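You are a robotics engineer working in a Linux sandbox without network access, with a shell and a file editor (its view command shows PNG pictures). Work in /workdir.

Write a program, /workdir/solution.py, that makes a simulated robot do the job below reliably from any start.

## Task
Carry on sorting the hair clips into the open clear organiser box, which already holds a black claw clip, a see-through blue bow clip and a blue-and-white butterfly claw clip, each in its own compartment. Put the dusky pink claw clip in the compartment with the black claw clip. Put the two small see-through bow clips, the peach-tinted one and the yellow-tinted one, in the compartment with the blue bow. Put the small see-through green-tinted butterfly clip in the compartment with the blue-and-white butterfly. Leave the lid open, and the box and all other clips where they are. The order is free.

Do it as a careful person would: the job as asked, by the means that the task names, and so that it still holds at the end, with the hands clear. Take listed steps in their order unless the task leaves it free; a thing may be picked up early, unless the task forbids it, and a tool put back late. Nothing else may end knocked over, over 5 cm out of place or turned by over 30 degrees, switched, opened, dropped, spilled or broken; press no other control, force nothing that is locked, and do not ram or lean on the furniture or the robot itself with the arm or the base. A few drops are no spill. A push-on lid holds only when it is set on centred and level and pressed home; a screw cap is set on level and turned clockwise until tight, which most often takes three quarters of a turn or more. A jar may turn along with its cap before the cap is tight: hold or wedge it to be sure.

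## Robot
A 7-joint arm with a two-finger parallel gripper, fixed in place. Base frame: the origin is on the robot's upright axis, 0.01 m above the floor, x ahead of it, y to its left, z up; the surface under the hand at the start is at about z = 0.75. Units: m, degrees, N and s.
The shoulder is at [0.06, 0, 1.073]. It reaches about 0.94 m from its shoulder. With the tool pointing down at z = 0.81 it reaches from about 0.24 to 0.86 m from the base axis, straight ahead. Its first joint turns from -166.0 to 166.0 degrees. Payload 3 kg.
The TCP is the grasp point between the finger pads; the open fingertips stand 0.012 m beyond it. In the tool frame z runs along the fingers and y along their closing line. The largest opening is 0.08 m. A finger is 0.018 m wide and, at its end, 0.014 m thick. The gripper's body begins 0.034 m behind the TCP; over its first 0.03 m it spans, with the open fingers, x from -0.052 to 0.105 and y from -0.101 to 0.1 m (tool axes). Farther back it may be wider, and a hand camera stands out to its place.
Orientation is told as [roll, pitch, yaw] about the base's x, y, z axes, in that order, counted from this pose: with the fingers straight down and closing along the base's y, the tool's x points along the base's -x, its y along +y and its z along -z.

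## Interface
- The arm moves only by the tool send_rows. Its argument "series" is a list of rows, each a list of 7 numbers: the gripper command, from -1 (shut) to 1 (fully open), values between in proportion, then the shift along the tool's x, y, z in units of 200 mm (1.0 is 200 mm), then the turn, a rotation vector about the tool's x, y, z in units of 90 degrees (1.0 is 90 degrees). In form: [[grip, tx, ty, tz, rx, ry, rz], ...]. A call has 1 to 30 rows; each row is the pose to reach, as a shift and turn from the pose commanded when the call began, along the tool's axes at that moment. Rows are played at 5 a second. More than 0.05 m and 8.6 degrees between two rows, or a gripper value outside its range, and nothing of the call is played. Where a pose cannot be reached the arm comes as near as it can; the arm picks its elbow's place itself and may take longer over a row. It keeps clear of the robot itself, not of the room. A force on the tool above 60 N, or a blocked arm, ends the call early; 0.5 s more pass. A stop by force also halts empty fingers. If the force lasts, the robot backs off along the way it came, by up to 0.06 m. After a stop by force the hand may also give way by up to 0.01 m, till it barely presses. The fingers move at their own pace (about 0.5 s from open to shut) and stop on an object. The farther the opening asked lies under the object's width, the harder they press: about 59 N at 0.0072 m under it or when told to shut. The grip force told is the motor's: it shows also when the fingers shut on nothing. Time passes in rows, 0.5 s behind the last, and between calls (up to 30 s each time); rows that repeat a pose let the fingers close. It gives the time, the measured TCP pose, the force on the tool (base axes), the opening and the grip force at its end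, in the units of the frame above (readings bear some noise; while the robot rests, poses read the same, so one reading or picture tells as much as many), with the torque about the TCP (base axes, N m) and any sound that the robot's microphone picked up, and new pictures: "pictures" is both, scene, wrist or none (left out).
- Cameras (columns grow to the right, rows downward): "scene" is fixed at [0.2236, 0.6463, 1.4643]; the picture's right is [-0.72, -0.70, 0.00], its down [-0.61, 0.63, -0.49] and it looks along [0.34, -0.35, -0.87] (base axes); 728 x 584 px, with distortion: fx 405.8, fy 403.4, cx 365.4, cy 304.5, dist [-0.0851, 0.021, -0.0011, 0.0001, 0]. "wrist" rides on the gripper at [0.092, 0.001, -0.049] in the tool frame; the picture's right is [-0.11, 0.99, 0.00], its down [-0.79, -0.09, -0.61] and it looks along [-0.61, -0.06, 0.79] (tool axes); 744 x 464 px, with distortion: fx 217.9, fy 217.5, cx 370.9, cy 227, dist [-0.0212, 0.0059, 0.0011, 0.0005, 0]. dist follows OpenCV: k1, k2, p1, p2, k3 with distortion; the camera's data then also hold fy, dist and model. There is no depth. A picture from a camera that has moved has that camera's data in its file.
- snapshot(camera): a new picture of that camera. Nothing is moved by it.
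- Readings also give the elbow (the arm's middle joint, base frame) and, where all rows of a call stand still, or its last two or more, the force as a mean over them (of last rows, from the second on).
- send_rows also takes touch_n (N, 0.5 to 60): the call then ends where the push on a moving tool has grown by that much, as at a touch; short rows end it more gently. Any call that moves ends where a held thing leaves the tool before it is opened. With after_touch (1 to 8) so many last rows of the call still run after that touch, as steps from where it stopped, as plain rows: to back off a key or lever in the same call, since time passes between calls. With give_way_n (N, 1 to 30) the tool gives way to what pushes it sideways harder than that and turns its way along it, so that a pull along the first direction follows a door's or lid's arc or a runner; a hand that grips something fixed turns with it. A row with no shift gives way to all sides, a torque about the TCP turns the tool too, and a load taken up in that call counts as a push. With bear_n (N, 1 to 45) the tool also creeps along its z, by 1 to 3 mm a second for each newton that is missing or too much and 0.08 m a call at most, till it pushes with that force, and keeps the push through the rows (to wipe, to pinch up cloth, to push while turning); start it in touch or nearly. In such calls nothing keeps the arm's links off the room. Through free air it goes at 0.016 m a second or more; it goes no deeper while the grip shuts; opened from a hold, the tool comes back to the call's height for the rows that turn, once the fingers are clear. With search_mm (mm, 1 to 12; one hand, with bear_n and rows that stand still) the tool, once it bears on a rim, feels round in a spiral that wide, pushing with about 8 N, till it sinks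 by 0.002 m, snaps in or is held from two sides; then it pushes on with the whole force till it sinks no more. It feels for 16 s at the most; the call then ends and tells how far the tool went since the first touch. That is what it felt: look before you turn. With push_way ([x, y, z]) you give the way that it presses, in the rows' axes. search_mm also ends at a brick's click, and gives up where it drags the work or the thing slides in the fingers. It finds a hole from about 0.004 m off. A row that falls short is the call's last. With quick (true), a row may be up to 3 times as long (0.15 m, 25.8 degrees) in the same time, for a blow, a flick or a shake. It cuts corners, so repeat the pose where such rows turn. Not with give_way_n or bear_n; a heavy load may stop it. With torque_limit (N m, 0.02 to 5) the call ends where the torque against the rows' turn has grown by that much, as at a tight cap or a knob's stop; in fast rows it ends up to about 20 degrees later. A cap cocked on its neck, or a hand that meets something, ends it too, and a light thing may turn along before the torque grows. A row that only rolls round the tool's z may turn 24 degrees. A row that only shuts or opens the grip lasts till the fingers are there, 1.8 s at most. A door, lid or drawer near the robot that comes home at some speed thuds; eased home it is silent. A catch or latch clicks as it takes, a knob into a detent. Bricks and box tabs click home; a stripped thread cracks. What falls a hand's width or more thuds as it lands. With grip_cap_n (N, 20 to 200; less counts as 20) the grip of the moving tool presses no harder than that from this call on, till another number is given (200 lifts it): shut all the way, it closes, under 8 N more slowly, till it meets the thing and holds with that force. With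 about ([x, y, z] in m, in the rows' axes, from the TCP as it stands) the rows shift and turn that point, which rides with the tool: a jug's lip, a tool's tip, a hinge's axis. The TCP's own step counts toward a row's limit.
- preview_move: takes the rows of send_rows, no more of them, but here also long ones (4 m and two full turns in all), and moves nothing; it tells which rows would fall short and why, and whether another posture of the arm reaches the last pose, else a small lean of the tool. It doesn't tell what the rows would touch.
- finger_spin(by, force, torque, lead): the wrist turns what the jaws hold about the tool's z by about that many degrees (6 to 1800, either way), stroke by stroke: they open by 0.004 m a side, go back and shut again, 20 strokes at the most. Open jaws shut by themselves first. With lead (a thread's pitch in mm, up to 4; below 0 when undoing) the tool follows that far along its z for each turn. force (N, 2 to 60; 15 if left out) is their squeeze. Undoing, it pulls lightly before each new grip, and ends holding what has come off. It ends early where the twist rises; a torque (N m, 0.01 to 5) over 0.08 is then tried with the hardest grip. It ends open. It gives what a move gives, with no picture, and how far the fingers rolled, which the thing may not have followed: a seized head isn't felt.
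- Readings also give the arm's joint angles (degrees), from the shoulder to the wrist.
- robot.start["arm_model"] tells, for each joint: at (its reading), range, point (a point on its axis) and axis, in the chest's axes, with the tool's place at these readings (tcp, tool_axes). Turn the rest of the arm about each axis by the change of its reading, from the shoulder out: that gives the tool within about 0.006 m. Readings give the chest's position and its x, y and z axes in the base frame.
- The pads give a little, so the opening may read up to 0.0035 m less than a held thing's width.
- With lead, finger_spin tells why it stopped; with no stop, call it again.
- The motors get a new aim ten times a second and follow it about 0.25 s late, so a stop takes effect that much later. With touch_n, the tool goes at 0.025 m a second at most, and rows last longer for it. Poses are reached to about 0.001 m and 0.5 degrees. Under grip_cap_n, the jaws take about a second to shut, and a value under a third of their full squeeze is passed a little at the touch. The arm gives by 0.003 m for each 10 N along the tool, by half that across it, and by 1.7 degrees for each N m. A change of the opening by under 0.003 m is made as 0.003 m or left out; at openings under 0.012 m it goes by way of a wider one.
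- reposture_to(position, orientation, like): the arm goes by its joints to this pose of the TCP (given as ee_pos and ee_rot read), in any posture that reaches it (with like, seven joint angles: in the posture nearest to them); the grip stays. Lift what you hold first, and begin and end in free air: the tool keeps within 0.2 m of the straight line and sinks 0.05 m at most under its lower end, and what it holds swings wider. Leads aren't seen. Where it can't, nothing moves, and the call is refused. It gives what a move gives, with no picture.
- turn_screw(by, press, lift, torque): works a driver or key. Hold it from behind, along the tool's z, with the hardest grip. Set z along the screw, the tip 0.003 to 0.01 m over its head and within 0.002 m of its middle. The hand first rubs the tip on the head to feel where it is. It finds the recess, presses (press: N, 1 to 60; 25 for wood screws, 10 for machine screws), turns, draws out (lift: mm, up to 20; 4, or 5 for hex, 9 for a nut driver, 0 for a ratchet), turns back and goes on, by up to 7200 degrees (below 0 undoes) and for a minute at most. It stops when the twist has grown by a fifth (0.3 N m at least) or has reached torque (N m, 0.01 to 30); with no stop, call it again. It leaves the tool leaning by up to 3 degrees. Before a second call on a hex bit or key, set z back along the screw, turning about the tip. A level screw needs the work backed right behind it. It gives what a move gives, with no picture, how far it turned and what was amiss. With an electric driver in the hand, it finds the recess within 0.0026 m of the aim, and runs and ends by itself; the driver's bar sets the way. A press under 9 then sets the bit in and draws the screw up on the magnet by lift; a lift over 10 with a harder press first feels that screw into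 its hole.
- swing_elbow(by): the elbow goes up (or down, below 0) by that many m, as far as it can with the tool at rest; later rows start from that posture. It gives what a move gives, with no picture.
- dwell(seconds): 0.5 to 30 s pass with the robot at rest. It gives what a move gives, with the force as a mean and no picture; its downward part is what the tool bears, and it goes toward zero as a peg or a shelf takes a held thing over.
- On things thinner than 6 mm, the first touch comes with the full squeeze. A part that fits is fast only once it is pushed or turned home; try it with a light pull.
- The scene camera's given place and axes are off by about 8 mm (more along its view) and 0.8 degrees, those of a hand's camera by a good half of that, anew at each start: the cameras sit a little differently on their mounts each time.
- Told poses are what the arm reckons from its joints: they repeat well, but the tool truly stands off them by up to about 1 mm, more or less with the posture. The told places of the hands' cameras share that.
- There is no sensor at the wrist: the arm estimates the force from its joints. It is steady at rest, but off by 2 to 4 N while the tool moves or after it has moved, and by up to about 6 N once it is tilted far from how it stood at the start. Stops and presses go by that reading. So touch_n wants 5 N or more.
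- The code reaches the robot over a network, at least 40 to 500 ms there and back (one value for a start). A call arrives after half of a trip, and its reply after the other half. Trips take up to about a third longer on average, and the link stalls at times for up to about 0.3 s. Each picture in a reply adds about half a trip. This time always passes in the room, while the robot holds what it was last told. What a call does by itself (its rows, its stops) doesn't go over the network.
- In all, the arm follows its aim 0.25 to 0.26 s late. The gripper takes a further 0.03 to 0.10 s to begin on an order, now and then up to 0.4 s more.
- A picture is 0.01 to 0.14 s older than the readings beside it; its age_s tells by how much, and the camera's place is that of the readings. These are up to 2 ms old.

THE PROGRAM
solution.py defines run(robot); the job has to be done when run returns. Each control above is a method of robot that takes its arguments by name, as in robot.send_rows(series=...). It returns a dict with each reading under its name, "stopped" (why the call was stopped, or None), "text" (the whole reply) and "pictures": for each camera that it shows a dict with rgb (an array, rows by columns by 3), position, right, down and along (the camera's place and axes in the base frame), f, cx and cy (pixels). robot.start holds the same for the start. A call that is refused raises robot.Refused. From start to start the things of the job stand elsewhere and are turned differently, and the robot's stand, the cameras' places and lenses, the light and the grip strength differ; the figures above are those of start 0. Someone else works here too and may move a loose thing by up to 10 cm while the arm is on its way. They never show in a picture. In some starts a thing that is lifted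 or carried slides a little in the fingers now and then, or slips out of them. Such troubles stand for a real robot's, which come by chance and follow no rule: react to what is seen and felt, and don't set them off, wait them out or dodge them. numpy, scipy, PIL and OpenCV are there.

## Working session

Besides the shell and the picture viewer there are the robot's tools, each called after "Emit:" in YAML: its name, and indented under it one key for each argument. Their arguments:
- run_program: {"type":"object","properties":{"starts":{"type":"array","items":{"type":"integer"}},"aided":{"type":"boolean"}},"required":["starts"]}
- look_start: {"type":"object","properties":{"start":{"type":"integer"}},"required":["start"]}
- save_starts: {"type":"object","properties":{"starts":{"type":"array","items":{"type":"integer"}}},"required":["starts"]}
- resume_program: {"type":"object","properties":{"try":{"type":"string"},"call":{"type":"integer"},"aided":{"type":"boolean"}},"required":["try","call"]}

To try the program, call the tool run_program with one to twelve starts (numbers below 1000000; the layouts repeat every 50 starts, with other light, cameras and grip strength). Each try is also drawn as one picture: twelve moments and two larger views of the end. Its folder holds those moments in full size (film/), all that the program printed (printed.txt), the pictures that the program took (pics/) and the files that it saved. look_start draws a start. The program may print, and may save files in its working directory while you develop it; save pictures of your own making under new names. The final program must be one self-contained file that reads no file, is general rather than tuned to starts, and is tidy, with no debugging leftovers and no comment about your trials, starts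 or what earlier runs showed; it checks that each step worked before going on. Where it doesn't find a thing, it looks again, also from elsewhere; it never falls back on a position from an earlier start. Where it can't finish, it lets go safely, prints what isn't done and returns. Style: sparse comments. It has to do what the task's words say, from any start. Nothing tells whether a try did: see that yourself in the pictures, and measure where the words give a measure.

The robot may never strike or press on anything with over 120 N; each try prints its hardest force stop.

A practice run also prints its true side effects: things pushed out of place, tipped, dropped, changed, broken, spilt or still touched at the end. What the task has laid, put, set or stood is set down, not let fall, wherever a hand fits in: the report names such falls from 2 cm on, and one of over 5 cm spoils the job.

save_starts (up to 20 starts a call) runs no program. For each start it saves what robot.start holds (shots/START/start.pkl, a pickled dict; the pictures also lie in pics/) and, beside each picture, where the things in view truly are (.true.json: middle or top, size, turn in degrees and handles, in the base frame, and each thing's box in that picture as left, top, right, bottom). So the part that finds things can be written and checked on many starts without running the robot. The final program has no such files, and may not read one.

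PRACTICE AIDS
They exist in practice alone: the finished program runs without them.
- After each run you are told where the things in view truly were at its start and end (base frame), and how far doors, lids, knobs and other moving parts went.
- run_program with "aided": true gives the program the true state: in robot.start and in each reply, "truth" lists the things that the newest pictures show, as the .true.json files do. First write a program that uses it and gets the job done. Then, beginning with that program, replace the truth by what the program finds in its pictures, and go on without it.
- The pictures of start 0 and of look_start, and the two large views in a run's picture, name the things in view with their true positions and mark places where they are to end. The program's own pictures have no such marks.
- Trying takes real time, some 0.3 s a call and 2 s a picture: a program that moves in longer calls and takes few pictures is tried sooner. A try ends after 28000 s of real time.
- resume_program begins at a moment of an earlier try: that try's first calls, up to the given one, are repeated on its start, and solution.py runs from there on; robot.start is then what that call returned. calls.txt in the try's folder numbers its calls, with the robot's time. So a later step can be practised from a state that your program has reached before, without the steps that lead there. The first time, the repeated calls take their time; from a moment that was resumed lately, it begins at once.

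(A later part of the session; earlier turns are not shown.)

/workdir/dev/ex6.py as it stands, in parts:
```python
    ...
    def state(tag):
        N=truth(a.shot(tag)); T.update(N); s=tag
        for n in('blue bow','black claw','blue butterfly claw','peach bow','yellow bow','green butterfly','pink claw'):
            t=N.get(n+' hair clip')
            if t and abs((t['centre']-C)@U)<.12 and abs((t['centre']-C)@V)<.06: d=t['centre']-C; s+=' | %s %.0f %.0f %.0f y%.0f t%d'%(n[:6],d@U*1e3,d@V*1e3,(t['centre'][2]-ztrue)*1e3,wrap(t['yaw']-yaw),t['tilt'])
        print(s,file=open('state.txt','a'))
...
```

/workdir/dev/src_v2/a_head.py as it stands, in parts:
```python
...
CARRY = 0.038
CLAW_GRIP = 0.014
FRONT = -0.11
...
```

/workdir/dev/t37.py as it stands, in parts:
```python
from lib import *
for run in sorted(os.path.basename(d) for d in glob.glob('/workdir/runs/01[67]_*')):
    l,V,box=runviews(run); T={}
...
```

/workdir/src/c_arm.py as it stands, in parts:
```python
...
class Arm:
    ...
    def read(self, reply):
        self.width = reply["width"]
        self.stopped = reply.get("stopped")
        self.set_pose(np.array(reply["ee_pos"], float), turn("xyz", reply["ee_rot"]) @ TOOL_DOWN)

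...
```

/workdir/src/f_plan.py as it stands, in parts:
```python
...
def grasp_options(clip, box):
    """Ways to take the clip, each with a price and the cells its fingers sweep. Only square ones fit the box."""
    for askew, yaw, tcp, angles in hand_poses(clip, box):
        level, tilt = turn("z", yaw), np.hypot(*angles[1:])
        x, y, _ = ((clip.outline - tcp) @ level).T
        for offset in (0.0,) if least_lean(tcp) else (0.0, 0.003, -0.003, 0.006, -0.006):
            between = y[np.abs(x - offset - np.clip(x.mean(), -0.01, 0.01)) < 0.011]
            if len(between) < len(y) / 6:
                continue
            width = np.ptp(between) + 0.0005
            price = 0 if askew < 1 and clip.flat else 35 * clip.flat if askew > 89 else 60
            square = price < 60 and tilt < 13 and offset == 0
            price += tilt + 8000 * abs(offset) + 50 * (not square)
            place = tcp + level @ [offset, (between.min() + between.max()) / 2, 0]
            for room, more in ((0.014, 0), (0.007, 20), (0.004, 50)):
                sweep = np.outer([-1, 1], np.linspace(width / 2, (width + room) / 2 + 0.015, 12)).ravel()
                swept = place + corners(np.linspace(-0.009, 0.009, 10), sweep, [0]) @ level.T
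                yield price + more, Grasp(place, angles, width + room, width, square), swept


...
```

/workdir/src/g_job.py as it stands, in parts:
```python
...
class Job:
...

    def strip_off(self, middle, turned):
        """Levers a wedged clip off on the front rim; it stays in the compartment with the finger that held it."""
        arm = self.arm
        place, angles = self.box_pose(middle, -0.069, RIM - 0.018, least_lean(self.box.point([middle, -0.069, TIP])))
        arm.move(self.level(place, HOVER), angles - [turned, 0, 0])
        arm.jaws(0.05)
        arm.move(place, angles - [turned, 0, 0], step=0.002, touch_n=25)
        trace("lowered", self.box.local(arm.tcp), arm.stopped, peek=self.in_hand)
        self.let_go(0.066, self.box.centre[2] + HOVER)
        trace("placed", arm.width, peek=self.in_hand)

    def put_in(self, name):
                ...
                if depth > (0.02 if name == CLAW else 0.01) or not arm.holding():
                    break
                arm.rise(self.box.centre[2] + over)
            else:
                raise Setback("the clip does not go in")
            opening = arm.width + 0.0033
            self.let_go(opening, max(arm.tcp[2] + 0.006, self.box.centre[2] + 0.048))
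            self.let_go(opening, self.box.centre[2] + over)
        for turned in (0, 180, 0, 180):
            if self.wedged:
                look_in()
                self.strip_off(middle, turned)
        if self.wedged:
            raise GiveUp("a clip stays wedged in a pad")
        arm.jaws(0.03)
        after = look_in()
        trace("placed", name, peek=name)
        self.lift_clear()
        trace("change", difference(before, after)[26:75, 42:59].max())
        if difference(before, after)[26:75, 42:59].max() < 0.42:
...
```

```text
truly, at the end (base frame, m): pink claw hair clip middle [0.736, 0.236, 0.764], turned -9.0 degrees; organiser box first compartment top [0.748, 0.238, 0.757], turned -92.0 degrees; peach bow hair clip middle [0.738, 0.161, 0.764], turned -126.0 degrees; organiser box third compartment top [0.746, 0.163, 0.757], turned -92.0 degrees; green butterfly hair clip middle [0.717, 0.09, 0.764], turned -130.0 degrees; organiser box fifth compartment top [0.743, 0.088, 0.757], turned -92.0 degrees; yellow bow hair clip middle [0.731, 0.167, 0.77], turned 113.0 degrees; pink claw hair clip jaw middle [0.736, 0.239, 0.777], turned to -0.0 degrees (shut 0.0, open 52.0); black claw hair clip jaw middle [0.771, 0.237, 0.772], turned to -0.0 degrees (shut 0.0, open 52.0); black claw hair clip middle [0.769, 0.237, 0.763], turned -94.0 degrees; blue bow hair clip middle [0.764, 0.164, 0.77], turned -99.0 degrees; clear organiser box middle [0.742, 0.144, 0.782], turned -92.0 degrees; yellow bow hair clip jaw middle [0.731, 0.164, 0.765], turned to -0.0 degrees (shut 0.0, open 24.0); yellow box handle middle [0.825, 0.141, 0.786], turned to 0.4 degrees (shut 0.0, open 90.0); organiser box lid middle [0.849, 0.141, 0.786], turned to 194.0 degrees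 (shut 0.0, open 194.0); blue butterfly claw hair clip jaw middle [0.758, 0.087, 0.781], turned to -0.0 degrees (shut 0.0, open 52.0)
truly, parts that move: pink claw hair clip jaw turns from 0 (shut) to 52 (open) degrees: -0 at the start, -0 to -0 on the way, -0 at the end; frosted flat hair clip jaw turns from 0 (shut) to 26 (open) degrees: -0 at the start, -0 to -0 on the way, -0 at the end; black flat hair clip jaw turns from 0 (shut) to 26 (open) degrees: -0 at the start, -0 to -0 on the way, -0 at the end; blue butterfly claw hair clip jaw turns from 0 (shut) to 52 (open) degrees: -0 at the start, -0 to -0 on the way, -0 at the end; blue star hair clip jaw turns from 0 (shut) to 24 (open) degrees: -0 at the start, -0 to -0 on the way, -0 at the end; yellow box handle turns from 0 (shut) to 90 (open) degrees: 0.3 at the start, 0.3 to 0.4 on the way, 0.4 at the end; organiser box lid turns from 0 (shut) to 194 (open) degrees: 194 at the start, 194 to 194 on the way, 194 at the end; black claw hair clip jaw turns from 0 (shut) to 52 (open) degrees: -0 at the start, -0 to -0 on the way, -0 at the end

start 56: the program ran to its end; ended at 308 s after 162 calls; force stops 0; side effects: none; picture: runs/024_start56/film.png
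truly, at the start (base frame, m): pink claw hair clip middle [0.684, 0.231, 0.769], turned -23.0 degrees; organiser box first compartment top [0.744, 0.142, 0.766], turned -91.0 degrees; peach bow hair clip middle [0.506, 0.144, 0.77], turned 81.0 degrees; organiser box third compartment top [0.742, 0.067, 0.766], turned -91.0 degrees; green butterfly hair clip middle [0.72, 0.356, 0.77], turned -57.0 degrees; organiser box fifth compartment top [0.74, -0.008, 0.766], turned -91.0 degrees; yellow bow hair clip middle [0.592, 0.134, 0.77], turned -130.0 degrees; white plush rabbit middle [0.562, -0.162, 0.78]; pink plush hair clip jaw middle [0.654, -0.152, 0.797], turned to -0.0 degrees (shut 0.0, open 24.0); silver bow hair clip middle [0.545, -0.058, 0.77], turned -58.0 degrees; pink plush hair clip middle [0.658, -0.151, 0.793], turned 0.0 degrees; pink flat hair clip jaw middle [0.599, -0.063, 0.775], turned to -0.0 degrees (shut 0.0, open 26.0); pink flat hair clip middle [0.593, -0.067, 0.769], turned -151.0 degrees; blue flat hair clip middle [0.598, -0.076, 0.764], turned -129.0 degrees; blue flat hair clip jaw middle [0.603, -0.07, 0.769], turned to -0.0 degrees (shut 0.0, open 26.0); pink plush middle [0.662, -0.141, 0.776]
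truly, at the end (base frame, m): pink claw hair clip middle [0.733, 0.14, 0.772], turned -9.0 degrees; organiser box first compartment top [0.743, 0.141, 0.766], turned -91.0 degrees; peach bow hair clip middle [0.732, 0.067, 0.774], turned 88.0 degrees; organiser box third compartment top [0.742, 0.066, 0.766], turned -91.0 degrees; green butterfly hair clip middle [0.727, -0.01, 0.772], turned -117.0 degrees; organiser box fifth compartment top [0.74, -0.009, 0.766], turned -91.0 degrees; yellow bow hair clip middle [0.711, 0.065, 0.772], turned -83.0 degrees; pink claw hair clip jaw middle [0.732, 0.142, 0.786], turned to -0.0 degrees (shut 0.0, open 52.0); black claw hair clip jaw middle [0.769, 0.141, 0.78], turned to -0.0 degrees (shut 0.0, open 52.0); black claw hair clip middle [0.767, 0.141, 0.772], turned -93.0 degrees; blue bow hair clip middle [0.759, 0.068, 0.779], turned -96.0 degrees; clear organiser box middle [0.738, 0.048, 0.791], turned -91.0 degrees; yellow bow hair clip jaw middle [0.715, 0.066, 0.769], turned to -0.0 degrees (shut 0.0, open 24.0); yellow box handle middle [0.821, 0.046, 0.794], turned to 0.4 degrees (shut 0.0, open 90.0); organiser box lid middle [0.846, 0.045, 0.795], turned to 194.0 degrees (shut 0.0, open 194.0); blue butterfly claw hair clip jaw middle [0.755, -0.01, 0.79], turned to -0.0 degrees (shut 0.0, open 52.0)
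truly, parts that move: pink plush hair clip jaw turns from 0 (shut) to 24 (open) degrees: -0 at the start, -0 to -0 on the way, -0 at the end; pink flat hair clip jaw turns from 0 (shut) to 26 (open) degrees: -0 at the start, -0 to -0 on the way, -0 at the end; blue flat hair clip jaw turns from 0 (shut) to 26 (open) degrees: -0 at the start, -0 to -0 on the way, -0 at the end; pink claw hair clip jaw turns from 0 (shut) to 52 (open) degrees: -0 at the start, -0 to -0 on the way, -0 at the end; black claw hair clip jaw turns from 0 (shut) to 52 (open) degrees: -0 at the start, -0 to -0 on the way, -0 at the end; frosted flat hair clip jaw turns from 0 (shut) to 26 (open) degrees: -0 at the start, -0 to -0 on the way, -0 at the end; black flat hair clip jaw turns from 0 (shut) to 26 (open) degrees: -0 at the start, -0 to -0 on the way, -0 at the end; blue butterfly claw hair clip jaw turns from 0 (shut) to 52 (open) degrees: -0 at the start, -0 to -0 on the way, -0 at the end

start 66: the program ran to its end; ended at 282 s after 180 calls; force stops 0; side effects: green butterfly hair clip was let fall 3 cm into its place; picture: runs/024_start66/film.png
truly, at the start (base frame, m): pink claw hair clip middle [0.608, 0.434, 0.761], turned -16.0 degrees; organiser box first compartment top [0.724, 0.324, 0.758], turned -97.0 degrees; peach bow hair clip middle [0.622, 0.33, 0.761], turned 21.0 degrees; organiser box third compartment top [0.715, 0.25, 0.758], turned -97.0 degrees; green butterfly hair clip middle [0.472, 0.39, 0.761], turned -23.0 degrees; organiser box fifth compartment top [0.706, 0.175, 0.758], turned -97.0 degrees; yellow bow hair clip middle [0.433, 0.222, 0.761], turned -145.0 degrees; pink bear hair clip middle [0.537, 0.208, 0.762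], turned -85.0 degrees; cream spotted bow hair clip middle [0.513, 0.175, 0.763], turned 3.0 degrees; silver bow hair clip middle [0.468, 0.161, 0.762], turned -23.0 degrees; black flat hair clip jaw middle [0.58, 0.235, 0.77], turned to -0.0 degrees (shut 0.0, open 26.0); cream spotted bow hair clip jaw middle [0.509, 0.177, 0.757], turned to -0.0 degrees (shut 0.0, open 24.0); blue star hair clip middle [0.573, 0.217, 0.761], turned -96.0 degrees; long pale pink hair clip middle [0.559, 0.19, 0.761], turned 5.0 degrees; black flat hair clip middle [0.585, 0.231, 0.765], turned -35.0 degrees; lilac flower hair clip middle [0.588, 0.191, 0.768], turned 15.0 degrees
truly, at the end (base frame, m): pink claw hair clip middle [0.715, 0.323, 0.769], turned -12.0 degrees; organiser box first compartment top [0.724, 0.324, 0.758], turned -97.0 degrees; peach bow hair clip middle [0.71, 0.244, 0.765], turned 27.0 degrees; organiser box third compartment top [0.715, 0.249, 0.758], turned -97.0 degrees; green butterfly hair clip middle [0.688, 0.175, 0.764], turned -141.0 degrees; organiser box fifth compartment top [0.706, 0.175, 0.758], turned -97.0 degrees; yellow bow hair clip middle [0.705, 0.253, 0.771], turned -64.0 degrees; pink claw hair clip jaw middle [0.71, 0.327, 0.781], turned to -0.0 degrees (shut 0.0, open 52.0); black claw hair clip jaw middle [0.747, 0.321, 0.772], turned to -0.0 degrees (shut 0.0, open 52.0); black claw hair clip middle [0.745, 0.321, 0.763], turned -99.0 degrees; blue bow hair clip middle [0.734, 0.248, 0.77], turned -106.0 degrees; clear organiser box middle [0.71, 0.231, 0.782], turned -97.0 degrees; yellow box handle middle [0.792, 0.221, 0.786], turned to 0.3 degrees (shut 0.0, open 90.0); organiser box lid middle [0.816, 0.218, 0.786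], turned to 194.0 degrees (shut 0.0, open 194.0); blue butterfly claw hair clip jaw middle [0.721, 0.172, 0.781], turned to -0.0 degrees (shut 0.0, open 52.0); blue butterfly claw hair clip middle [0.721, 0.172, 0.767], turned -117.0 degrees
truly, parts that move: black flat hair clip jaw turns from 0 (shut) to 26 (open) degrees: -0 at the start, -0 to -0 on the way, -0 at the end; cream spotted bow hair clip jaw turns from 0 (shut) to 24 (open) degrees: -0 at the start, -0 to -0 on the way, -0 at the end; blue butterfly claw hair clip jaw turns from 0 (shut) to 52 (open) degrees: -0 at the start, -0 to -0 on the way, -0 at the end; pink plush hair clip jaw turns from 0 (shut) to 24 (open) degrees: -0 at the start, -0 to -0 on the way, -0 at the end; frosted flat hair clip jaw turns from 0 (shut) to 26 (open) degrees: -0 at the start, -0 to -0 on the way, -0 at the end; yellow box handle turns from 0 (shut) to 90 (open) degrees: 0.2 at the start, 0.2 to 0.3 on the way, 0.3 at the end; organiser box lid turns from 0 (shut) to 194 (open) degrees: 194 at the start, 194 to 194 on the way, 194 at the end; black claw hair clip jaw turns from 0 (shut) to 52 (open) degrees: -0 at the start, -0 to -0 on the way, -0 at the end

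start 69: the program ran to its end; ended at 301 s after 156 calls; force stops 0; side effects: none; picture: runs/024_start69/film.png
truly, at the start (base frame, m): pink claw hair clip middle [0.62, 0.37, 0.774], turned -29.0 degrees; organiser box first compartment top [0.737, 0.261, 0.77], turned -100.0 degrees; peach bow hair clip middle [0.52, 0.35, 0.774], turned 179.0 degrees; organiser box third compartment top [0.724, 0.187, 0.77], turned -100.0 degrees; green butterfly hair clip middle [0.645, 0.537, 0.774], turned -68.0 degrees; organiser box fifth compartment top [0.71, 0.113, 0.77], turned -100.0 degrees; yellow bow hair clip middle [0.543, 0.259, 0.774], turned 157.0 degrees
truly, at the end (base frame, m): pink claw hair clip middle [0.727, 0.26, 0.781], turned -12.0 degrees; organiser box first compartment top [0.737, 0.261, 0.77], turned -100.0 degrees; peach bow hair clip middle [0.72, 0.185, 0.777], turned 48.0 degrees; organiser box third compartment top [0.724, 0.187, 0.77], turned -100.0 degrees; green butterfly hair clip middle [0.7, 0.113, 0.777], turned -109.0 degrees; organiser box fifth compartment top [0.71, 0.113, 0.77], turned -100.0 degrees; yellow bow hair clip middle [0.719, 0.189, 0.785], turned 121.0 degrees; pink claw hair clip jaw middle [0.722, 0.265, 0.793], turned to -0.0 degrees (shut 0.0, open 52.0); black claw hair clip jaw middle [0.76, 0.256, 0.785], turned to -0.0 degrees (shut 0.0, open 52.0); black claw hair clip middle [0.758, 0.257, 0.776], turned -103.0 degrees; blue bow hair clip middle [0.742, 0.185, 0.783], turned -109.0 degrees; yellow bow hair clip jaw middle [0.715, 0.187, 0.781], turned to -0.0 degrees (shut 0.0, open 24.0); clear organiser box middle [0.717, 0.169, 0.795], turned -100.0 degrees; yellow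 box handle middle [0.799, 0.154, 0.798], turned to 0.4 degrees (shut 0.0, open 90.0); organiser box lid middle [0.823, 0.15, 0.799], turned to 194.0 degrees (shut 0.0, open 194.0); blue butterfly claw hair clip jaw middle [0.725, 0.11, 0.794], turned to -0.0 degrees (shut 0.0, open 52.0)
truly, parts that move: blue butterfly claw hair clip jaw turns from 0 (shut) to 52 (open) degrees: -0 at the start, -0 to -0 on the way, -0 at the end; frosted flat hair clip jaw turns from 0 (shut) to 26 (open) degrees: -0 at the start, -0 to -0 on the way, -0 at the end; black flat hair clip jaw turns from 0 (shut) to 26 (open) degrees: -0 at the start, -0 to -0 on the way, -0 at the end; pink flat hair clip jaw turns from 0 (shut) to 26 (open) degrees: -0 at the start, -0 to -0 on the way, -0 at the end; yellow box handle turns from 0 (shut) to 90 (open) degrees: 0.3 at the start, 0.3 to 0.4 on the way, 0.4 at the end; organiser box lid turns from 0 (shut) to 194 (open) degrees: 194 at the start, 194 to 194 on the way, 194 at the end; black claw hair clip jaw turns from 0 (shut) to 52 (open) degrees: -0 at the start, -0 to -0 on the way, -0 at the end; organiser box latch turns from 0 (shut) to 100 (open) degrees: 70 at the start, 70 to 70 on the way, 70 at the end

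start 70: the program ran to its end; ended at 358 s after 212 calls; force stops 0; side effects: none; picture: runs/024_start70/film.png
truly, at the start (base frame, m): pink claw hair clip middle [0.686, 0.383, 0.771], turned -25.0 degrees; organiser box first compartment top [0.772, 0.306, 0.768], turned -92.0 degrees; peach bow hair clip middle [0.683, 0.335, 0.771], turned 159.0 degrees; organiser box third compartment top [0.769, 0.231, 0.768], turned -92.0 degrees; green butterfly hair clip middle [0.578, 0.521, 0.771], turned 42.0 degrees; organiser box fifth compartment top [0.766, 0.156, 0.768], turned -92.0 degrees; yellow bow hair clip middle [0.595, 0.371, 0.771], turned 159.0 degrees; cream spotted bow hair clip middle [0.56, 0.168, 0.776], turned -6.0 degrees; silver bow hair clip middle [0.553, 0.142, 0.772], turned -60.0 degrees; pink bear hair clip middle [0.588, 0.193, 0.773], turned -92.0 degrees; long pale pink hair clip middle [0.608, 0.172, 0.771], turned -2.0 degrees; blue star hair clip middle [0.625, 0.197, 0.772], turned -102.0 degrees; black flat hair clip jaw middle [0.636, 0.216, 0.779], turned to -0.0 degrees (shut 0.0, open 26.0); lilac flower hair clip middle [0.637, 0.17, 0.778], turned 9.0 degrees; black flat hair clip middle [0.64, 0.21, 0.774], turned -41.0 degrees; pink flat hair clip jaw middle [0.619, 0.082, 0.777], turned to -0.0 degrees (shut 0.0, open 26.0)
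truly, at the end (base frame, m): pink claw hair clip middle [0.76, 0.304, 0.774], turned -6.0 degrees; organiser box first compartment top [0.772, 0.306, 0.768], turned -92.0 degrees; peach bow hair clip middle [0.766, 0.234, 0.773], turned 81.0 degrees; organiser box third compartment top [0.769, 0.231, 0.768], turned -92.0 degrees; green butterfly hair clip middle [0.737, 0.157, 0.773], turned 54.0 degrees; yellow bow hair clip middle [0.742, 0.231, 0.774], turned 73.0 degrees; pink claw hair clip jaw middle [0.76, 0.307, 0.788], turned to -0.0 degrees (shut 0.0, open 52.0); black claw hair clip jaw middle [0.798, 0.305, 0.782], turned to -0.0 degrees (shut 0.0, open 52.0); black claw hair clip middle [0.795, 0.305, 0.773], turned -91.0 degrees; blue bow hair clip middle [0.787, 0.232, 0.781], turned -100.0 degrees; peach bow hair clip jaw middle [0.767, 0.233, 0.778], turned to -0.0 degrees (shut 0.0, open 24.0); clear organiser box middle [0.765, 0.212, 0.792], turned -92.0 degrees; yellow box handle middle [0.848, 0.209, 0.796], turned to 0.4 degrees (shut 0.0, open 90.0); organiser box lid middle [0.872, 0.208, 0.796], turned to 194.0 degrees (shut 0.0, open 194.0); blue butterfly claw hair clip jaw middle [0.781, 0.155, 0.791], turned to -0.0 degrees (shut 0.0, open 52.0); blue butterfly claw hair clip middle [0.781, 0.154, 0.778], turned -112.0 degrees
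truly, parts that move: black flat hair clip jaw turns from 0 (shut) to 26 (open) degrees: -0 at the start, -0 to -0 on the way, -0 at the end; pink flat hair clip jaw turns from 0 (shut) to 26 (open) degrees: -0 at the start, -0 to -0 on the way, -0 at the end; frosted flat hair clip jaw turns from 0 (shut) to 26 (open) degrees: -0 at the start, -0 to -0 on the way, -0 at the end; blue star hair clip jaw turns from 0 (shut) to 24 (open) degrees: -0 at the start, -0 to -0 on the way, -0 at the end; blue butterfly claw hair clip jaw turns from 0 (shut) to 52 (open) degrees: -0 at the start, -0 to -0 on the way, -0 at the end; yellow box handle turns from 0 (shut) to 90 (open) degrees: 0.3 at the start, 0.3 to 0.4 on the way, 0.4 at the end; organiser box lid turns from 0 (shut) to 194 (open) degrees: 194 at the start, 194 to 194 on the way, 194 at the end; black claw hair clip jaw turns from 0 (shut) to 52 (open) degrees: -0 at the start, -0 to -0 on the way, -0 at the end
Trying again: the fingers shut on nothing

start 73: the program ran to its end; ended at 381 s after 216 calls; force stops 0; side effects: green butterfly hair clip was let fall 3 cm into its place; picture: runs/024_start73/film.png
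truly, at the start (base frame, m): pink claw hair clip middle [0.711, 0.224, 0.772], turned -15.0 degrees; organiser box first compartment top [0.804, 0.131, 0.769], turned -94.0 degrees; peach bow hair clip middle [0.617, 0.392, 0.772], turned 54.0 degrees; organiser box third compartment top [0.8, 0.056, 0.769], turned -94.0 degrees; green butterfly hair clip middle [0.716, 0.397, 0.772], turned -37.0 degrees; organiser box fifth compartment top [0.795, -0.019, 0.769], turned -94.0 degrees; yellow bow hair clip middle [0.57, 0.322, 0.772], turned 72.0 degrees; pink claw hair clip jaw middle [0.712, 0.227, 0.786], turned to -0.0 degrees (shut 0.0, open 52.0); pink bear hair clip middle [0.612, 0.014, 0.774], turned -90.0 degrees; cream spotted bow hair clip middle [0.583, -0.012, 0.775], turned -9.0 degrees; black flat hair clip jaw middle [0.667, 0.05, 0.771], turned to -0.0 degrees (shut 0.0, open 26.0); silver bow hair clip middle [0.563, -0.034, 0.773], turned -32.0 degrees; blue star hair clip middle [0.646, 0.02, 0.772], turned -100.0 degrees; black flat hair clip middle [0.672, 0.043, 0.767], turned -59.0 degrees; long pale pink hair clip middle [0.632, -0.007, 0.772], turned 0.0 degrees; lilac flower hair clip middle [0.661, -0.008, 0.779], turned 11.0 degrees
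truly, at the end (base frame, m): pink claw hair clip middle [0.794, 0.13, 0.775], turned -6.0 degrees; organiser box first compartment top [0.804, 0.131, 0.769], turned -94.0 degrees; peach bow hair clip middle [0.79, 0.056, 0.777], turned 82.0 degrees; organiser box third compartment top [0.8, 0.056, 0.769], turned -94.0 degrees; organiser box fifth compartment top [0.795, -0.019, 0.769], turned -94.0 degrees; yellow bow hair clip middle [0.768, 0.057, 0.777], turned 89.0 degrees; pink claw hair clip jaw middle [0.794, 0.133, 0.789], turned to -0.0 degrees (shut 0.0, open 52.0); black claw hair clip jaw middle [0.831, 0.129, 0.783], turned to -0.0 degrees (shut 0.0, open 52.0); black claw hair clip middle [0.829, 0.129, 0.774], turned -97.0 degrees; blue bow hair clip middle [0.817, 0.057, 0.782], turned -99.0 degrees; clear organiser box middle [0.795, 0.038, 0.793], turned -94.0 degrees; yellow bow hair clip jaw middle [0.771, 0.057, 0.772], turned to -0.0 degrees (shut 0.0, open 24.0); yellow box handle middle [0.878, 0.032, 0.797], turned to 0.4 degrees (shut 0.0, open 90.0); organiser box lid middle [0.902, 0.03, 0.797], turned to 194.0 degrees (shut 0.0, open 194.0); blue butterfly claw hair clip jaw middle [0.81, -0.02, 0.792], turned to -0.0 degrees (shut 0.0, open 52.0); blue butterfly claw hair clip middle [0.809, -0.021, 0.779], turned -114.0 degrees
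truly, parts that move: pink claw hair clip jaw turns from 0 (shut) to 52 (open) degrees: -0 at the start, -0 to -0 on the way, -0 at the end; black flat hair clip jaw turns from 0 (shut) to 26 (open) degrees: -0 at the start, -0 to -0 on the way, -0 at the end; black claw hair clip jaw turns from 0 (shut) to 52 (open) degrees: -0 at the start, -0 to -0 on the way, -0 at the end; frosted flat hair clip jaw turns from 0 (shut) to 26 (open) degrees: -0 at the start, -0 to -0 on the way, -0 at the end; blue star hair clip jaw turns from 0 (shut) to 24 (open) degrees: -0 at the start, -0 to -0 on the way, -0 at the end; blue butterfly claw hair clip jaw turns from 0 (shut) to 52 (open) degrees: -0 at the start, -0 to -0 on the way, -0 at the end; yellow box handle turns from 0 (shut) to 90 (open) degrees: 0.3 at the start, 0.3 to 0.4 on the way, 0.4 at the end; organiser box lid turns from 0 (shut) to 194 (open) degrees: 194 at the start, 194 to 194 on the way, 194 at the end
Trying again: the clip has slipped out
Trying again: the clip has slipped out

start 76: the program ran to its end; ended at 288 s after 178 calls; force stops 0; side effects: none; picture: runs/024_start76/film.png
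truly, at the start (base frame, m): pink claw hair clip middle [0.652, 0.079, 0.772], turned -17.0 degrees; organiser box first compartment top [0.702, -0.01, 0.769], turned -78.0 degrees; peach bow hair clip middle [0.583, 0.257, 0.773], turned 155.0 degrees; organiser box third compartment top [0.718, -0.083, 0.769], turned -78.0 degrees; green butterfly hair clip middle [0.683, 0.181, 0.773], turned -151.0 degrees; organiser box fifth compartment top [0.733, -0.156, 0.769], turned -78.0 degrees; yellow bow hair clip middle [0.696, 0.346, 0.773], turned -29.0 degrees; tumbler middle [0.502, 0.572, 0.811], turned -91.0 degrees; lid middle [0.566, 0.701, 0.976], turned -127.0 degrees; water bottle middle [0.566, 0.701, 0.873], turned -127.0 degrees; white tissue middle [0.643, 0.545, 0.767], its own corners [[0.591, 0.626, 0.767], [0.605, 0.457, 0.767], [0.694, 0.464, 0.767], [0.681, 0.633, 0.767]], 100% lying open
truly, at the end (base frame, m): pink claw hair clip middle [0.692, -0.014, 0.78], turned 3.0 degrees; organiser box first compartment top [0.702, -0.01, 0.769], turned -78.0 degrees; peach bow hair clip middle [0.709, -0.085, 0.776], turned 109.0 degrees; organiser box third compartment top [0.718, -0.083, 0.769], turned -78.0 degrees; green butterfly hair clip middle [0.706, -0.163, 0.775], turned -89.0 degrees; organiser box fifth compartment top [0.733, -0.157, 0.769], turned -78.0 degrees; yellow bow hair clip middle [0.72, -0.084, 0.788], turned -139.0 degrees; pink claw hair clip jaw middle [0.687, -0.012, 0.793], turned to -0.0 degrees (shut 0.0, open 52.0); black claw hair clip jaw middle [0.724, -0.005, 0.784], turned to -0.0 degrees (shut 0.0, open 52.0); black claw hair clip middle [0.722, -0.005, 0.775], turned -80.0 degrees; blue bow hair clip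 middle [0.735, -0.078, 0.782], turned -85.0 degrees; clear organiser box middle [0.718, -0.102, 0.794], turned -78.0 degrees; yellow box handle middle [0.799, -0.085, 0.797], turned to 0.4 degrees (shut 0.0, open 90.0); organiser box lid middle [0.824, -0.08, 0.798], turned to 194.0 degrees (shut 0.0, open 194.0); black flat hair clip jaw middle [0.581, -0.09, 0.782], turned to -0.0 degrees (shut 0.0, open 26.0); blue butterfly claw hair clip jaw middle [0.748, -0.154, 0.793], turned to -0.0 degrees (shut 0.0, open 52.0)
truly, parts that move: pink claw hair clip jaw turns from 0 (shut) to 52 (open) degrees: -0 at the start, -0 to -0 on the way, -0 at the end; black claw hair clip jaw turns from 0 (shut) to 52 (open) degrees: -0 at the start, -0 to -0 on the way, -0 at the end; black flat hair clip jaw turns from 0 (shut) to 26 (open) degrees: -0 at the start, -0 to -0 on the way, -0 at the end; yellow box handle turns from 0 (shut) to 90 (open) degrees: 0.3 at the start, 0.3 to 0.4 on the way, 0.4 at the end; blue butterfly claw hair clip jaw turns from 0 (shut) to 52 (open) degrees: -0 at the start, -0 to -0 on the way, -0 at the end; organiser box lid turns from 0 (shut) to 194 (open) degrees: 194 at the start, 194 to 194 on the way, 194 at the end; frosted flat hair clip jaw turns from 0 (shut) to 26 (open) degrees: -0 at the start, -0 to -0 on the way, -0 at the end; organiser box latch turns from 0 (shut) to 100 (open) degrees: 70 at the start, 70 to 70 on the way, 70 at the end
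Trying again: the fingers shut on nothing
Trying again: the clip has slipped out

start 77: the program ran to its end; ended at 323 s after 183 calls; force stops 0; side effects: green butterfly hair clip was let fall 3 cm into its place; yellow bow hair clip was let fall 2 cm into its place; picture: runs/024_start77/film.png
truly, at the start (base frame, m): pink claw hair clip middle [0.469, -0.594, 0.76], turned -102.0 degrees; organiser box first compartment top [0.376, -0.679, 0.757], turned -171.0 degrees; peach bow hair clip middle [0.461, -0.455, 0.761], turned -19.0 degrees; organiser box third compartment top [0.302, -0.691, 0.757], turned -171.0 degrees; green butterfly hair clip middle [0.566, -0.607, 0.761], turned -50.0 degrees; organiser box fifth compartment top [0.228, -0.703, 0.757], turned -171.0 degrees; yellow bow hair clip middle [0.506, -0.398, 0.761], turned -81.0 degrees
truly, at the end (base frame, m): pink claw hair clip middle [0.371, -0.665, 0.763], turned -85.0 degrees; organiser box first compartment top [0.376, -0.679, 0.757], turned -171.0 degrees; peach bow hair clip middle [0.299, -0.682, 0.765], turned 6.0 degrees; organiser box third compartment top [0.302, -0.691, 0.757], turned -171.0 degrees; green butterfly hair clip middle [0.225, -0.685, 0.763], turned 0.0 degrees; organiser box fifth compartment top [0.228, -0.703, 0.757], turned -171.0 degrees; yellow bow hair clip middle [0.296, -0.663, 0.765], turned 21.0 degrees; pink claw hair clip jaw middle [0.374, -0.665, 0.777], turned to -0.0 degrees (shut 0.0, open 52.0); black claw hair clip jaw middle [0.379, -0.702, 0.771], turned to -0.0 degrees (shut 0.0, open 52.0); black claw hair clip middle [0.379, -0.7, 0.762], turned -174.0 degrees; blue bow hair clip middle [0.306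, -0.71, 0.77], turned 180.0 degrees; clear organiser box middle [0.283, -0.691, 0.782], turned -171.0 degrees; yellow bow hair clip jaw middle [0.297, -0.666, 0.76], turned to -0.0 degrees (shut 0.0, open 24.0); yellow box handle middle [0.296, -0.773, 0.785], turned to 0.3 degrees (shut 0.0, open 90.0); organiser box lid middle [0.299, -0.797, 0.786], turned to 194.0 degrees (shut 0.0, open 194.0); blue butterfly claw hair clip jaw middle [0.229, -0.718, 0.781], turned to -0.0 degrees (shut 0.0, open 52.0)
truly, parts that move: yellow bow hair clip jaw turns from 0 (shut) to 24 (open) degrees: -0 at the start, -0 to -0 on the way, -0 at the end; clear shell hair clip jaw turns from 0 (shut) to 24 (open) degrees: -0 at the start, -0 to -0 on the way, -0 at the end; pink claw hair clip jaw turns from 0 (shut) to 52 (open) degrees: -0 at the start, -0 to -0 on the way, -0 at the end; black claw hair clip jaw turns from 0 (shut) to 52 (open) degrees: -0 at the start, -0 to -0 on the way, -0 at the end; black flat hair clip jaw turns from 0 (shut) to 26 (open) degrees: -0 at the start, -0 to -0 on the way, -0 at the end; blue star hair clip jaw turns from 0 (shut) to 24 (open) degrees: -0 at the start, -0 to -0 on the way, -0 at the end; blue butterfly claw hair clip jaw turns from 0 (shut) to 52 (open) degrees: -0 at the start, -0 to -0 on the way, -0 at the end; yellow box handle turns from 0 (shut) to 90 (open) degrees: 0.2 at the start, 0.2 to 0.3 on the way, 0.3 at the end
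Trying again: the clip has slipped out

start 163: the program ran to its end; ended at 402 s after 215 calls; force stops 0; side effects: green butterfly hair clip was let fall 3 cm into its place; yellow bow hair clip was let fall 4 cm into its place; picture: runs/024_start163/film.png
truly, at the start (base frame, m): pink claw hair clip middle [0.614, 0.496, 0.774], turned -18.0 degrees; organiser box first compartment top [0.73, 0.409, 0.771], turned -77.0 degrees; peach bow hair clip middle [0.63, 0.612, 0.774], turned -61.0 degrees; organiser box third compartment top [0.747, 0.336, 0.771], turned -77.0 degrees; green butterfly hair clip middle [0.492, 0.427, 0.774], turned -12.0 degrees; organiser box fifth compartment top [0.764, 0.263, 0.771], turned -77.0 degrees; yellow bow hair clip middle [0.623, 0.711, 0.774], turned 55.0 degrees
truly, at the end (base frame, m): pink claw hair clip middle [0.72, 0.404, 0.783], turned 12.0 degrees; organiser box first compartment top [0.728, 0.408, 0.771], turned -76.0 degrees; peach bow hair clip middle [0.741, 0.331, 0.777], turned -65.0 degrees; organiser box third compartment top [0.746, 0.335, 0.771], turned -76.0 degrees; green butterfly hair clip middle [0.752, 0.259, 0.778], turned -94.0 degrees; organiser box fifth compartment top [0.764, 0.262, 0.771], turned -76.0 degrees; yellow bow hair clip middle [0.721, 0.33, 0.777], turned 113.0 degrees; pink claw hair clip jaw middle [0.713, 0.406, 0.794], turned to -0.0 degrees (shut 0.0, open 52.0); black claw hair clip jaw middle [0.75, 0.413, 0.785], turned to -0.0 degrees (shut 0.0, open 52.0); black claw hair clip middle [0.748, 0.413, 0.776], turned -79.0 degrees; blue bow hair clip middle [0.763, 0.341, 0.784], turned -82.0 degrees; clear organiser box middle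 [0.747, 0.316, 0.795], turned -76.0 degrees; yellow bow hair clip jaw middle [0.717, 0.329, 0.773], turned to -0.0 degrees (shut 0.0, open 24.0); yellow box handle middle [0.828, 0.336, 0.799], turned to 0.4 degrees (shut 0.0, open 90.0); organiser box lid middle [0.852, 0.341, 0.799], turned to 194.0 degrees (shut 0.0, open 194.0); blue butterfly claw hair clip jaw middle [0.779, 0.265, 0.794], turned to -0.0 degrees (shut 0.0, open 52.0)
truly, parts that move: pink plush hair clip jaw turns from 0 (shut) to 24 (open) degrees: -0 at the start, -0 to -0 on the way, -0 at the end; pink flat hair clip jaw turns from 0 (shut) to 26 (open) degrees: -0 at the start, -0 to -0 on the way, -0 at the end; frosted flat hair clip jaw turns from 0 (shut) to 26 (open) degrees: -0 at the start, -0 to -0 on the way, -0 at the end; blue flat hair clip jaw turns from 0 (shut) to 26 (open) degrees: -0 at the start, -0 to -0 on the way, -0 at the end; blue butterfly claw hair clip jaw turns from 0 (shut) to 52 (open) degrees: -0 at the start, -0 to -0 on the way, -0 at the end; yellow box handle turns from 0 (shut) to 90 (open) degrees: 0.3 at the start, 0.3 to 0.4 on the way, 0.4 at the end; organiser box lid turns from 0 (shut) to 194 (open) degrees: 194 at the start, 194 to 194 on the way, 194 at the end; black claw hair clip jaw turns from 0 (shut) to 52 (open) degrees: -0 at the start, -0 to -0 on the way, -0 at the end
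```

```bash
cd /workdir; grep -E "green|SETBACK|placed 0|lowered \[|set down|grasp" runs/024_start107/state.txt | sed -E 's/the force on the tool changed[^|]*//; s/\| clear[^|]*//; s/\| blue[^|]*//' | cut -c1-150 | tail -14; grep -E "(lowered|placed)" runs/024_start128/state.txt | sed -E 's/the force on the tool changed[^|]*//; s/\| clear[^|]*//' | cut -c1-170;  grep -E "(shut|lowered|placed) (yel|0|\[)" runs/024_start163/state.txt | sed -E 's/the force on the tool changed[^|]*//; s/\| clear[^|]*//; s/\| blue[^|]*//' | cut -c1-150
```

```text
 112 p24 set down [-0.0752 0.0306 0.0018] 0.03 None
 124 p26 grasp ((0 (93 -0 0) 0.03804 True 0))
 182 p37 grasp ((1 (134 -0 0) 0.03765 True 0))
 197 p38 SETBACK the fingers shut on nothing [-0.3043 0.0507 0.0125]
 217 p44 grasp ((1 (121 -0 0) 0.03418 True 0))
 229 p44 down green butterfly [0.0006 -0.0002 0.0006]
 231 p44 shut green butterfly 0.0204 0.02018 | inhand [-0. -0.  7.] y0 t0
 246 p46 lowered green butterfly [0.0009 -0.0134 0.0380] 0.0186 None | inhand [-0. -0.  6.] y1 t24 | green 57 -13 44 y-180 t24
 264 p48 lowered [0.0561 -0.0685 0.0370] None | inhand [ -1. -28. -13.] y-0 t141 | green 55 -40 50 y179 t141
 272 p49 placed 0 | green 56 -70 101 y176 t107
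 274 p51 placed green butterfly | green 255 -63 7 y-31 t177
 276 p52 SETBACK the clip does not show in its compartment [0.0565 -0.0124 0.0856]
 290 p56 grasp ((49 (54 -0 0) 0.0449 True 0.0333))
 462 p97 grasp ((0 (46 -0 0) 0.0509 True 0))
  71 p16 lowered peach bow [-0.0006 -0.0043 0.0195] 0.0239 None | inhand [ 1. -0.  6.] y0 t0 | blue  -19 19 11 y-3 t0 | peach -19 -4 26 y0 t0
  83 p18 placed peach bow | blue  -19 17 11 y-3 t0 | peach -17 -9 9 y-4 t0
 116 p23 lowered green butterfly [-0.0001 -0.0138 0.0381] 0.0205 None | inhand [ 1. -0.  6.] y0 t0 | blue  -19 17 11 y-3 t0 | green 57 -14 44 y0 t0
 127 p25 placed green butterfly | blue  -19 17 11 y-3 t1 | green 57 -13 9 y-30 t41
 162 p30 lowered yellow bow [-0.0001 -0.0057 0.0285] 0.0309 None | inhand [ 1. -0.  8.] y-1 t2 | blue  -19 18 11 y-3 t1 | yello -17 -6 33 y89 t2
 175 p32 placed yellow bow | blue  -19 17 11 y-3 t1 | yello -14 -18 15 y95 t37
 205 p39 lowered pink claw [-0.0001 -0.0076 0.0336] 0.0356 None | inhand [ 2. -0. 20.] y-6 t104 | blue  -19 18 11 y-3 t1 | pink  -92 -7 26 y84 t104
 218 p41 placed pink claw | blue  -21 25 11 y-52 t40 | pink  -92 -13 9 y85 t104
 175 p30 shut yellow bow 0.0239 0.02365 | inhand [ 1.  0. 13.] y3 t0
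 211 p33 shut yellow bow 0.0234 0.02365 | inhand [ 1. -0.  6.] y0 t0
 224 p35 lowered yellow bow [-0.0008 -0.0099 0.0284] 0.0216 None | inhand [0. 0. 6.] y-0 t19 | yello -19 -10 35 y180 t19
 254 p37 lowered [-0.0187 -0.0687 0.0374] None | inhand [  0. -26. -17.] y1 t118 | yello -19 -43 55 y-180 t118
 262 p38 placed 0 | yello -19 -43 55 y-180 t118
 264 p40 placed yellow bow | yello -20 -25 10 y-171 t36
```

```bash
cd /workdir && python3 - <<'E'
import glob,re,collections
C=collections.Counter()
for d in sorted(glob.glob('runs/01[67]_*')+glob.glob('runs/02[34]_*')):
    cur=None
    for s in open(d+'/state.txt'):
        m=re.search(r' shut (pe|ye|gr)\w+ \w+ (0[.\d]*)',s)
        if m: w=float(m[2]); cur=None if w<.018 else 'along' if w>.027 else 'across'; C[cur,'pick']+=1; low=False
        elif ' shut pink' in s: cur=None
        elif cur and re.search('slipped|held thing',s): C[cur,'slip']+=1; cur=None
        elif cur and re.search(r' lowered [a-z]',s) and not low:
            low=True; C[cur,'lowered']+=1; C[cur,'narrowed']+=w-float(re.search(r'\] (0[.\d]*)',s)[1])>.0008
        elif cur and ' lowered [' in s: C[cur,'wedged']+=1; cur=None
print(sorted((k,v) for k,v in C.items() if k[0]))
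def sub(fn,a,b):
    s=open(fn).read(); assert s.count(a)==1,(fn,a,s.count(a)); open(fn,'w').write(s.replace(a,b))
f='src/g_job.py'
sub(f,'def strip_off(self, middle, turned):','def strip_off(self, middle, height, turned):')
sub(f,'RIM - 0.018','height')
sub(f,'''        for turned in (0, 180, 0, 180):''','''        for level, turned in itertools.product((0.049, 0.044, 0.039), (0, 180)):''')
sub(f,'self.strip_off(middle, turned)','self.strip_off(middle, level, turned)')
sub('src/f_plan.py','''price = 0 if askew < 1 and clip.flat else 35 * clip.flat if askew > 89 else 60''','''price = 0 if askew > 89 else 35 if askew < 1 and clip.flat else 60''')
sub('src/a_head.py','CLAW_GRIP = 0.014','CLAW_GRIP = 0.021')
E
./build.sh dev
```

```text
[(('across', 'lowered'), 97), (('across', 'narrowed'), 22), (('across', 'pick'), 130), (('across', 'slip'), 20), (('across', 'wedged'), 4), (('along', 'lowered'), 18), (('along', 'narrowed'), 0), (('along', 'pick'), 32), (('along', 'slip'), 1)]
1206 solution.py
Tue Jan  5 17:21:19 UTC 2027
```

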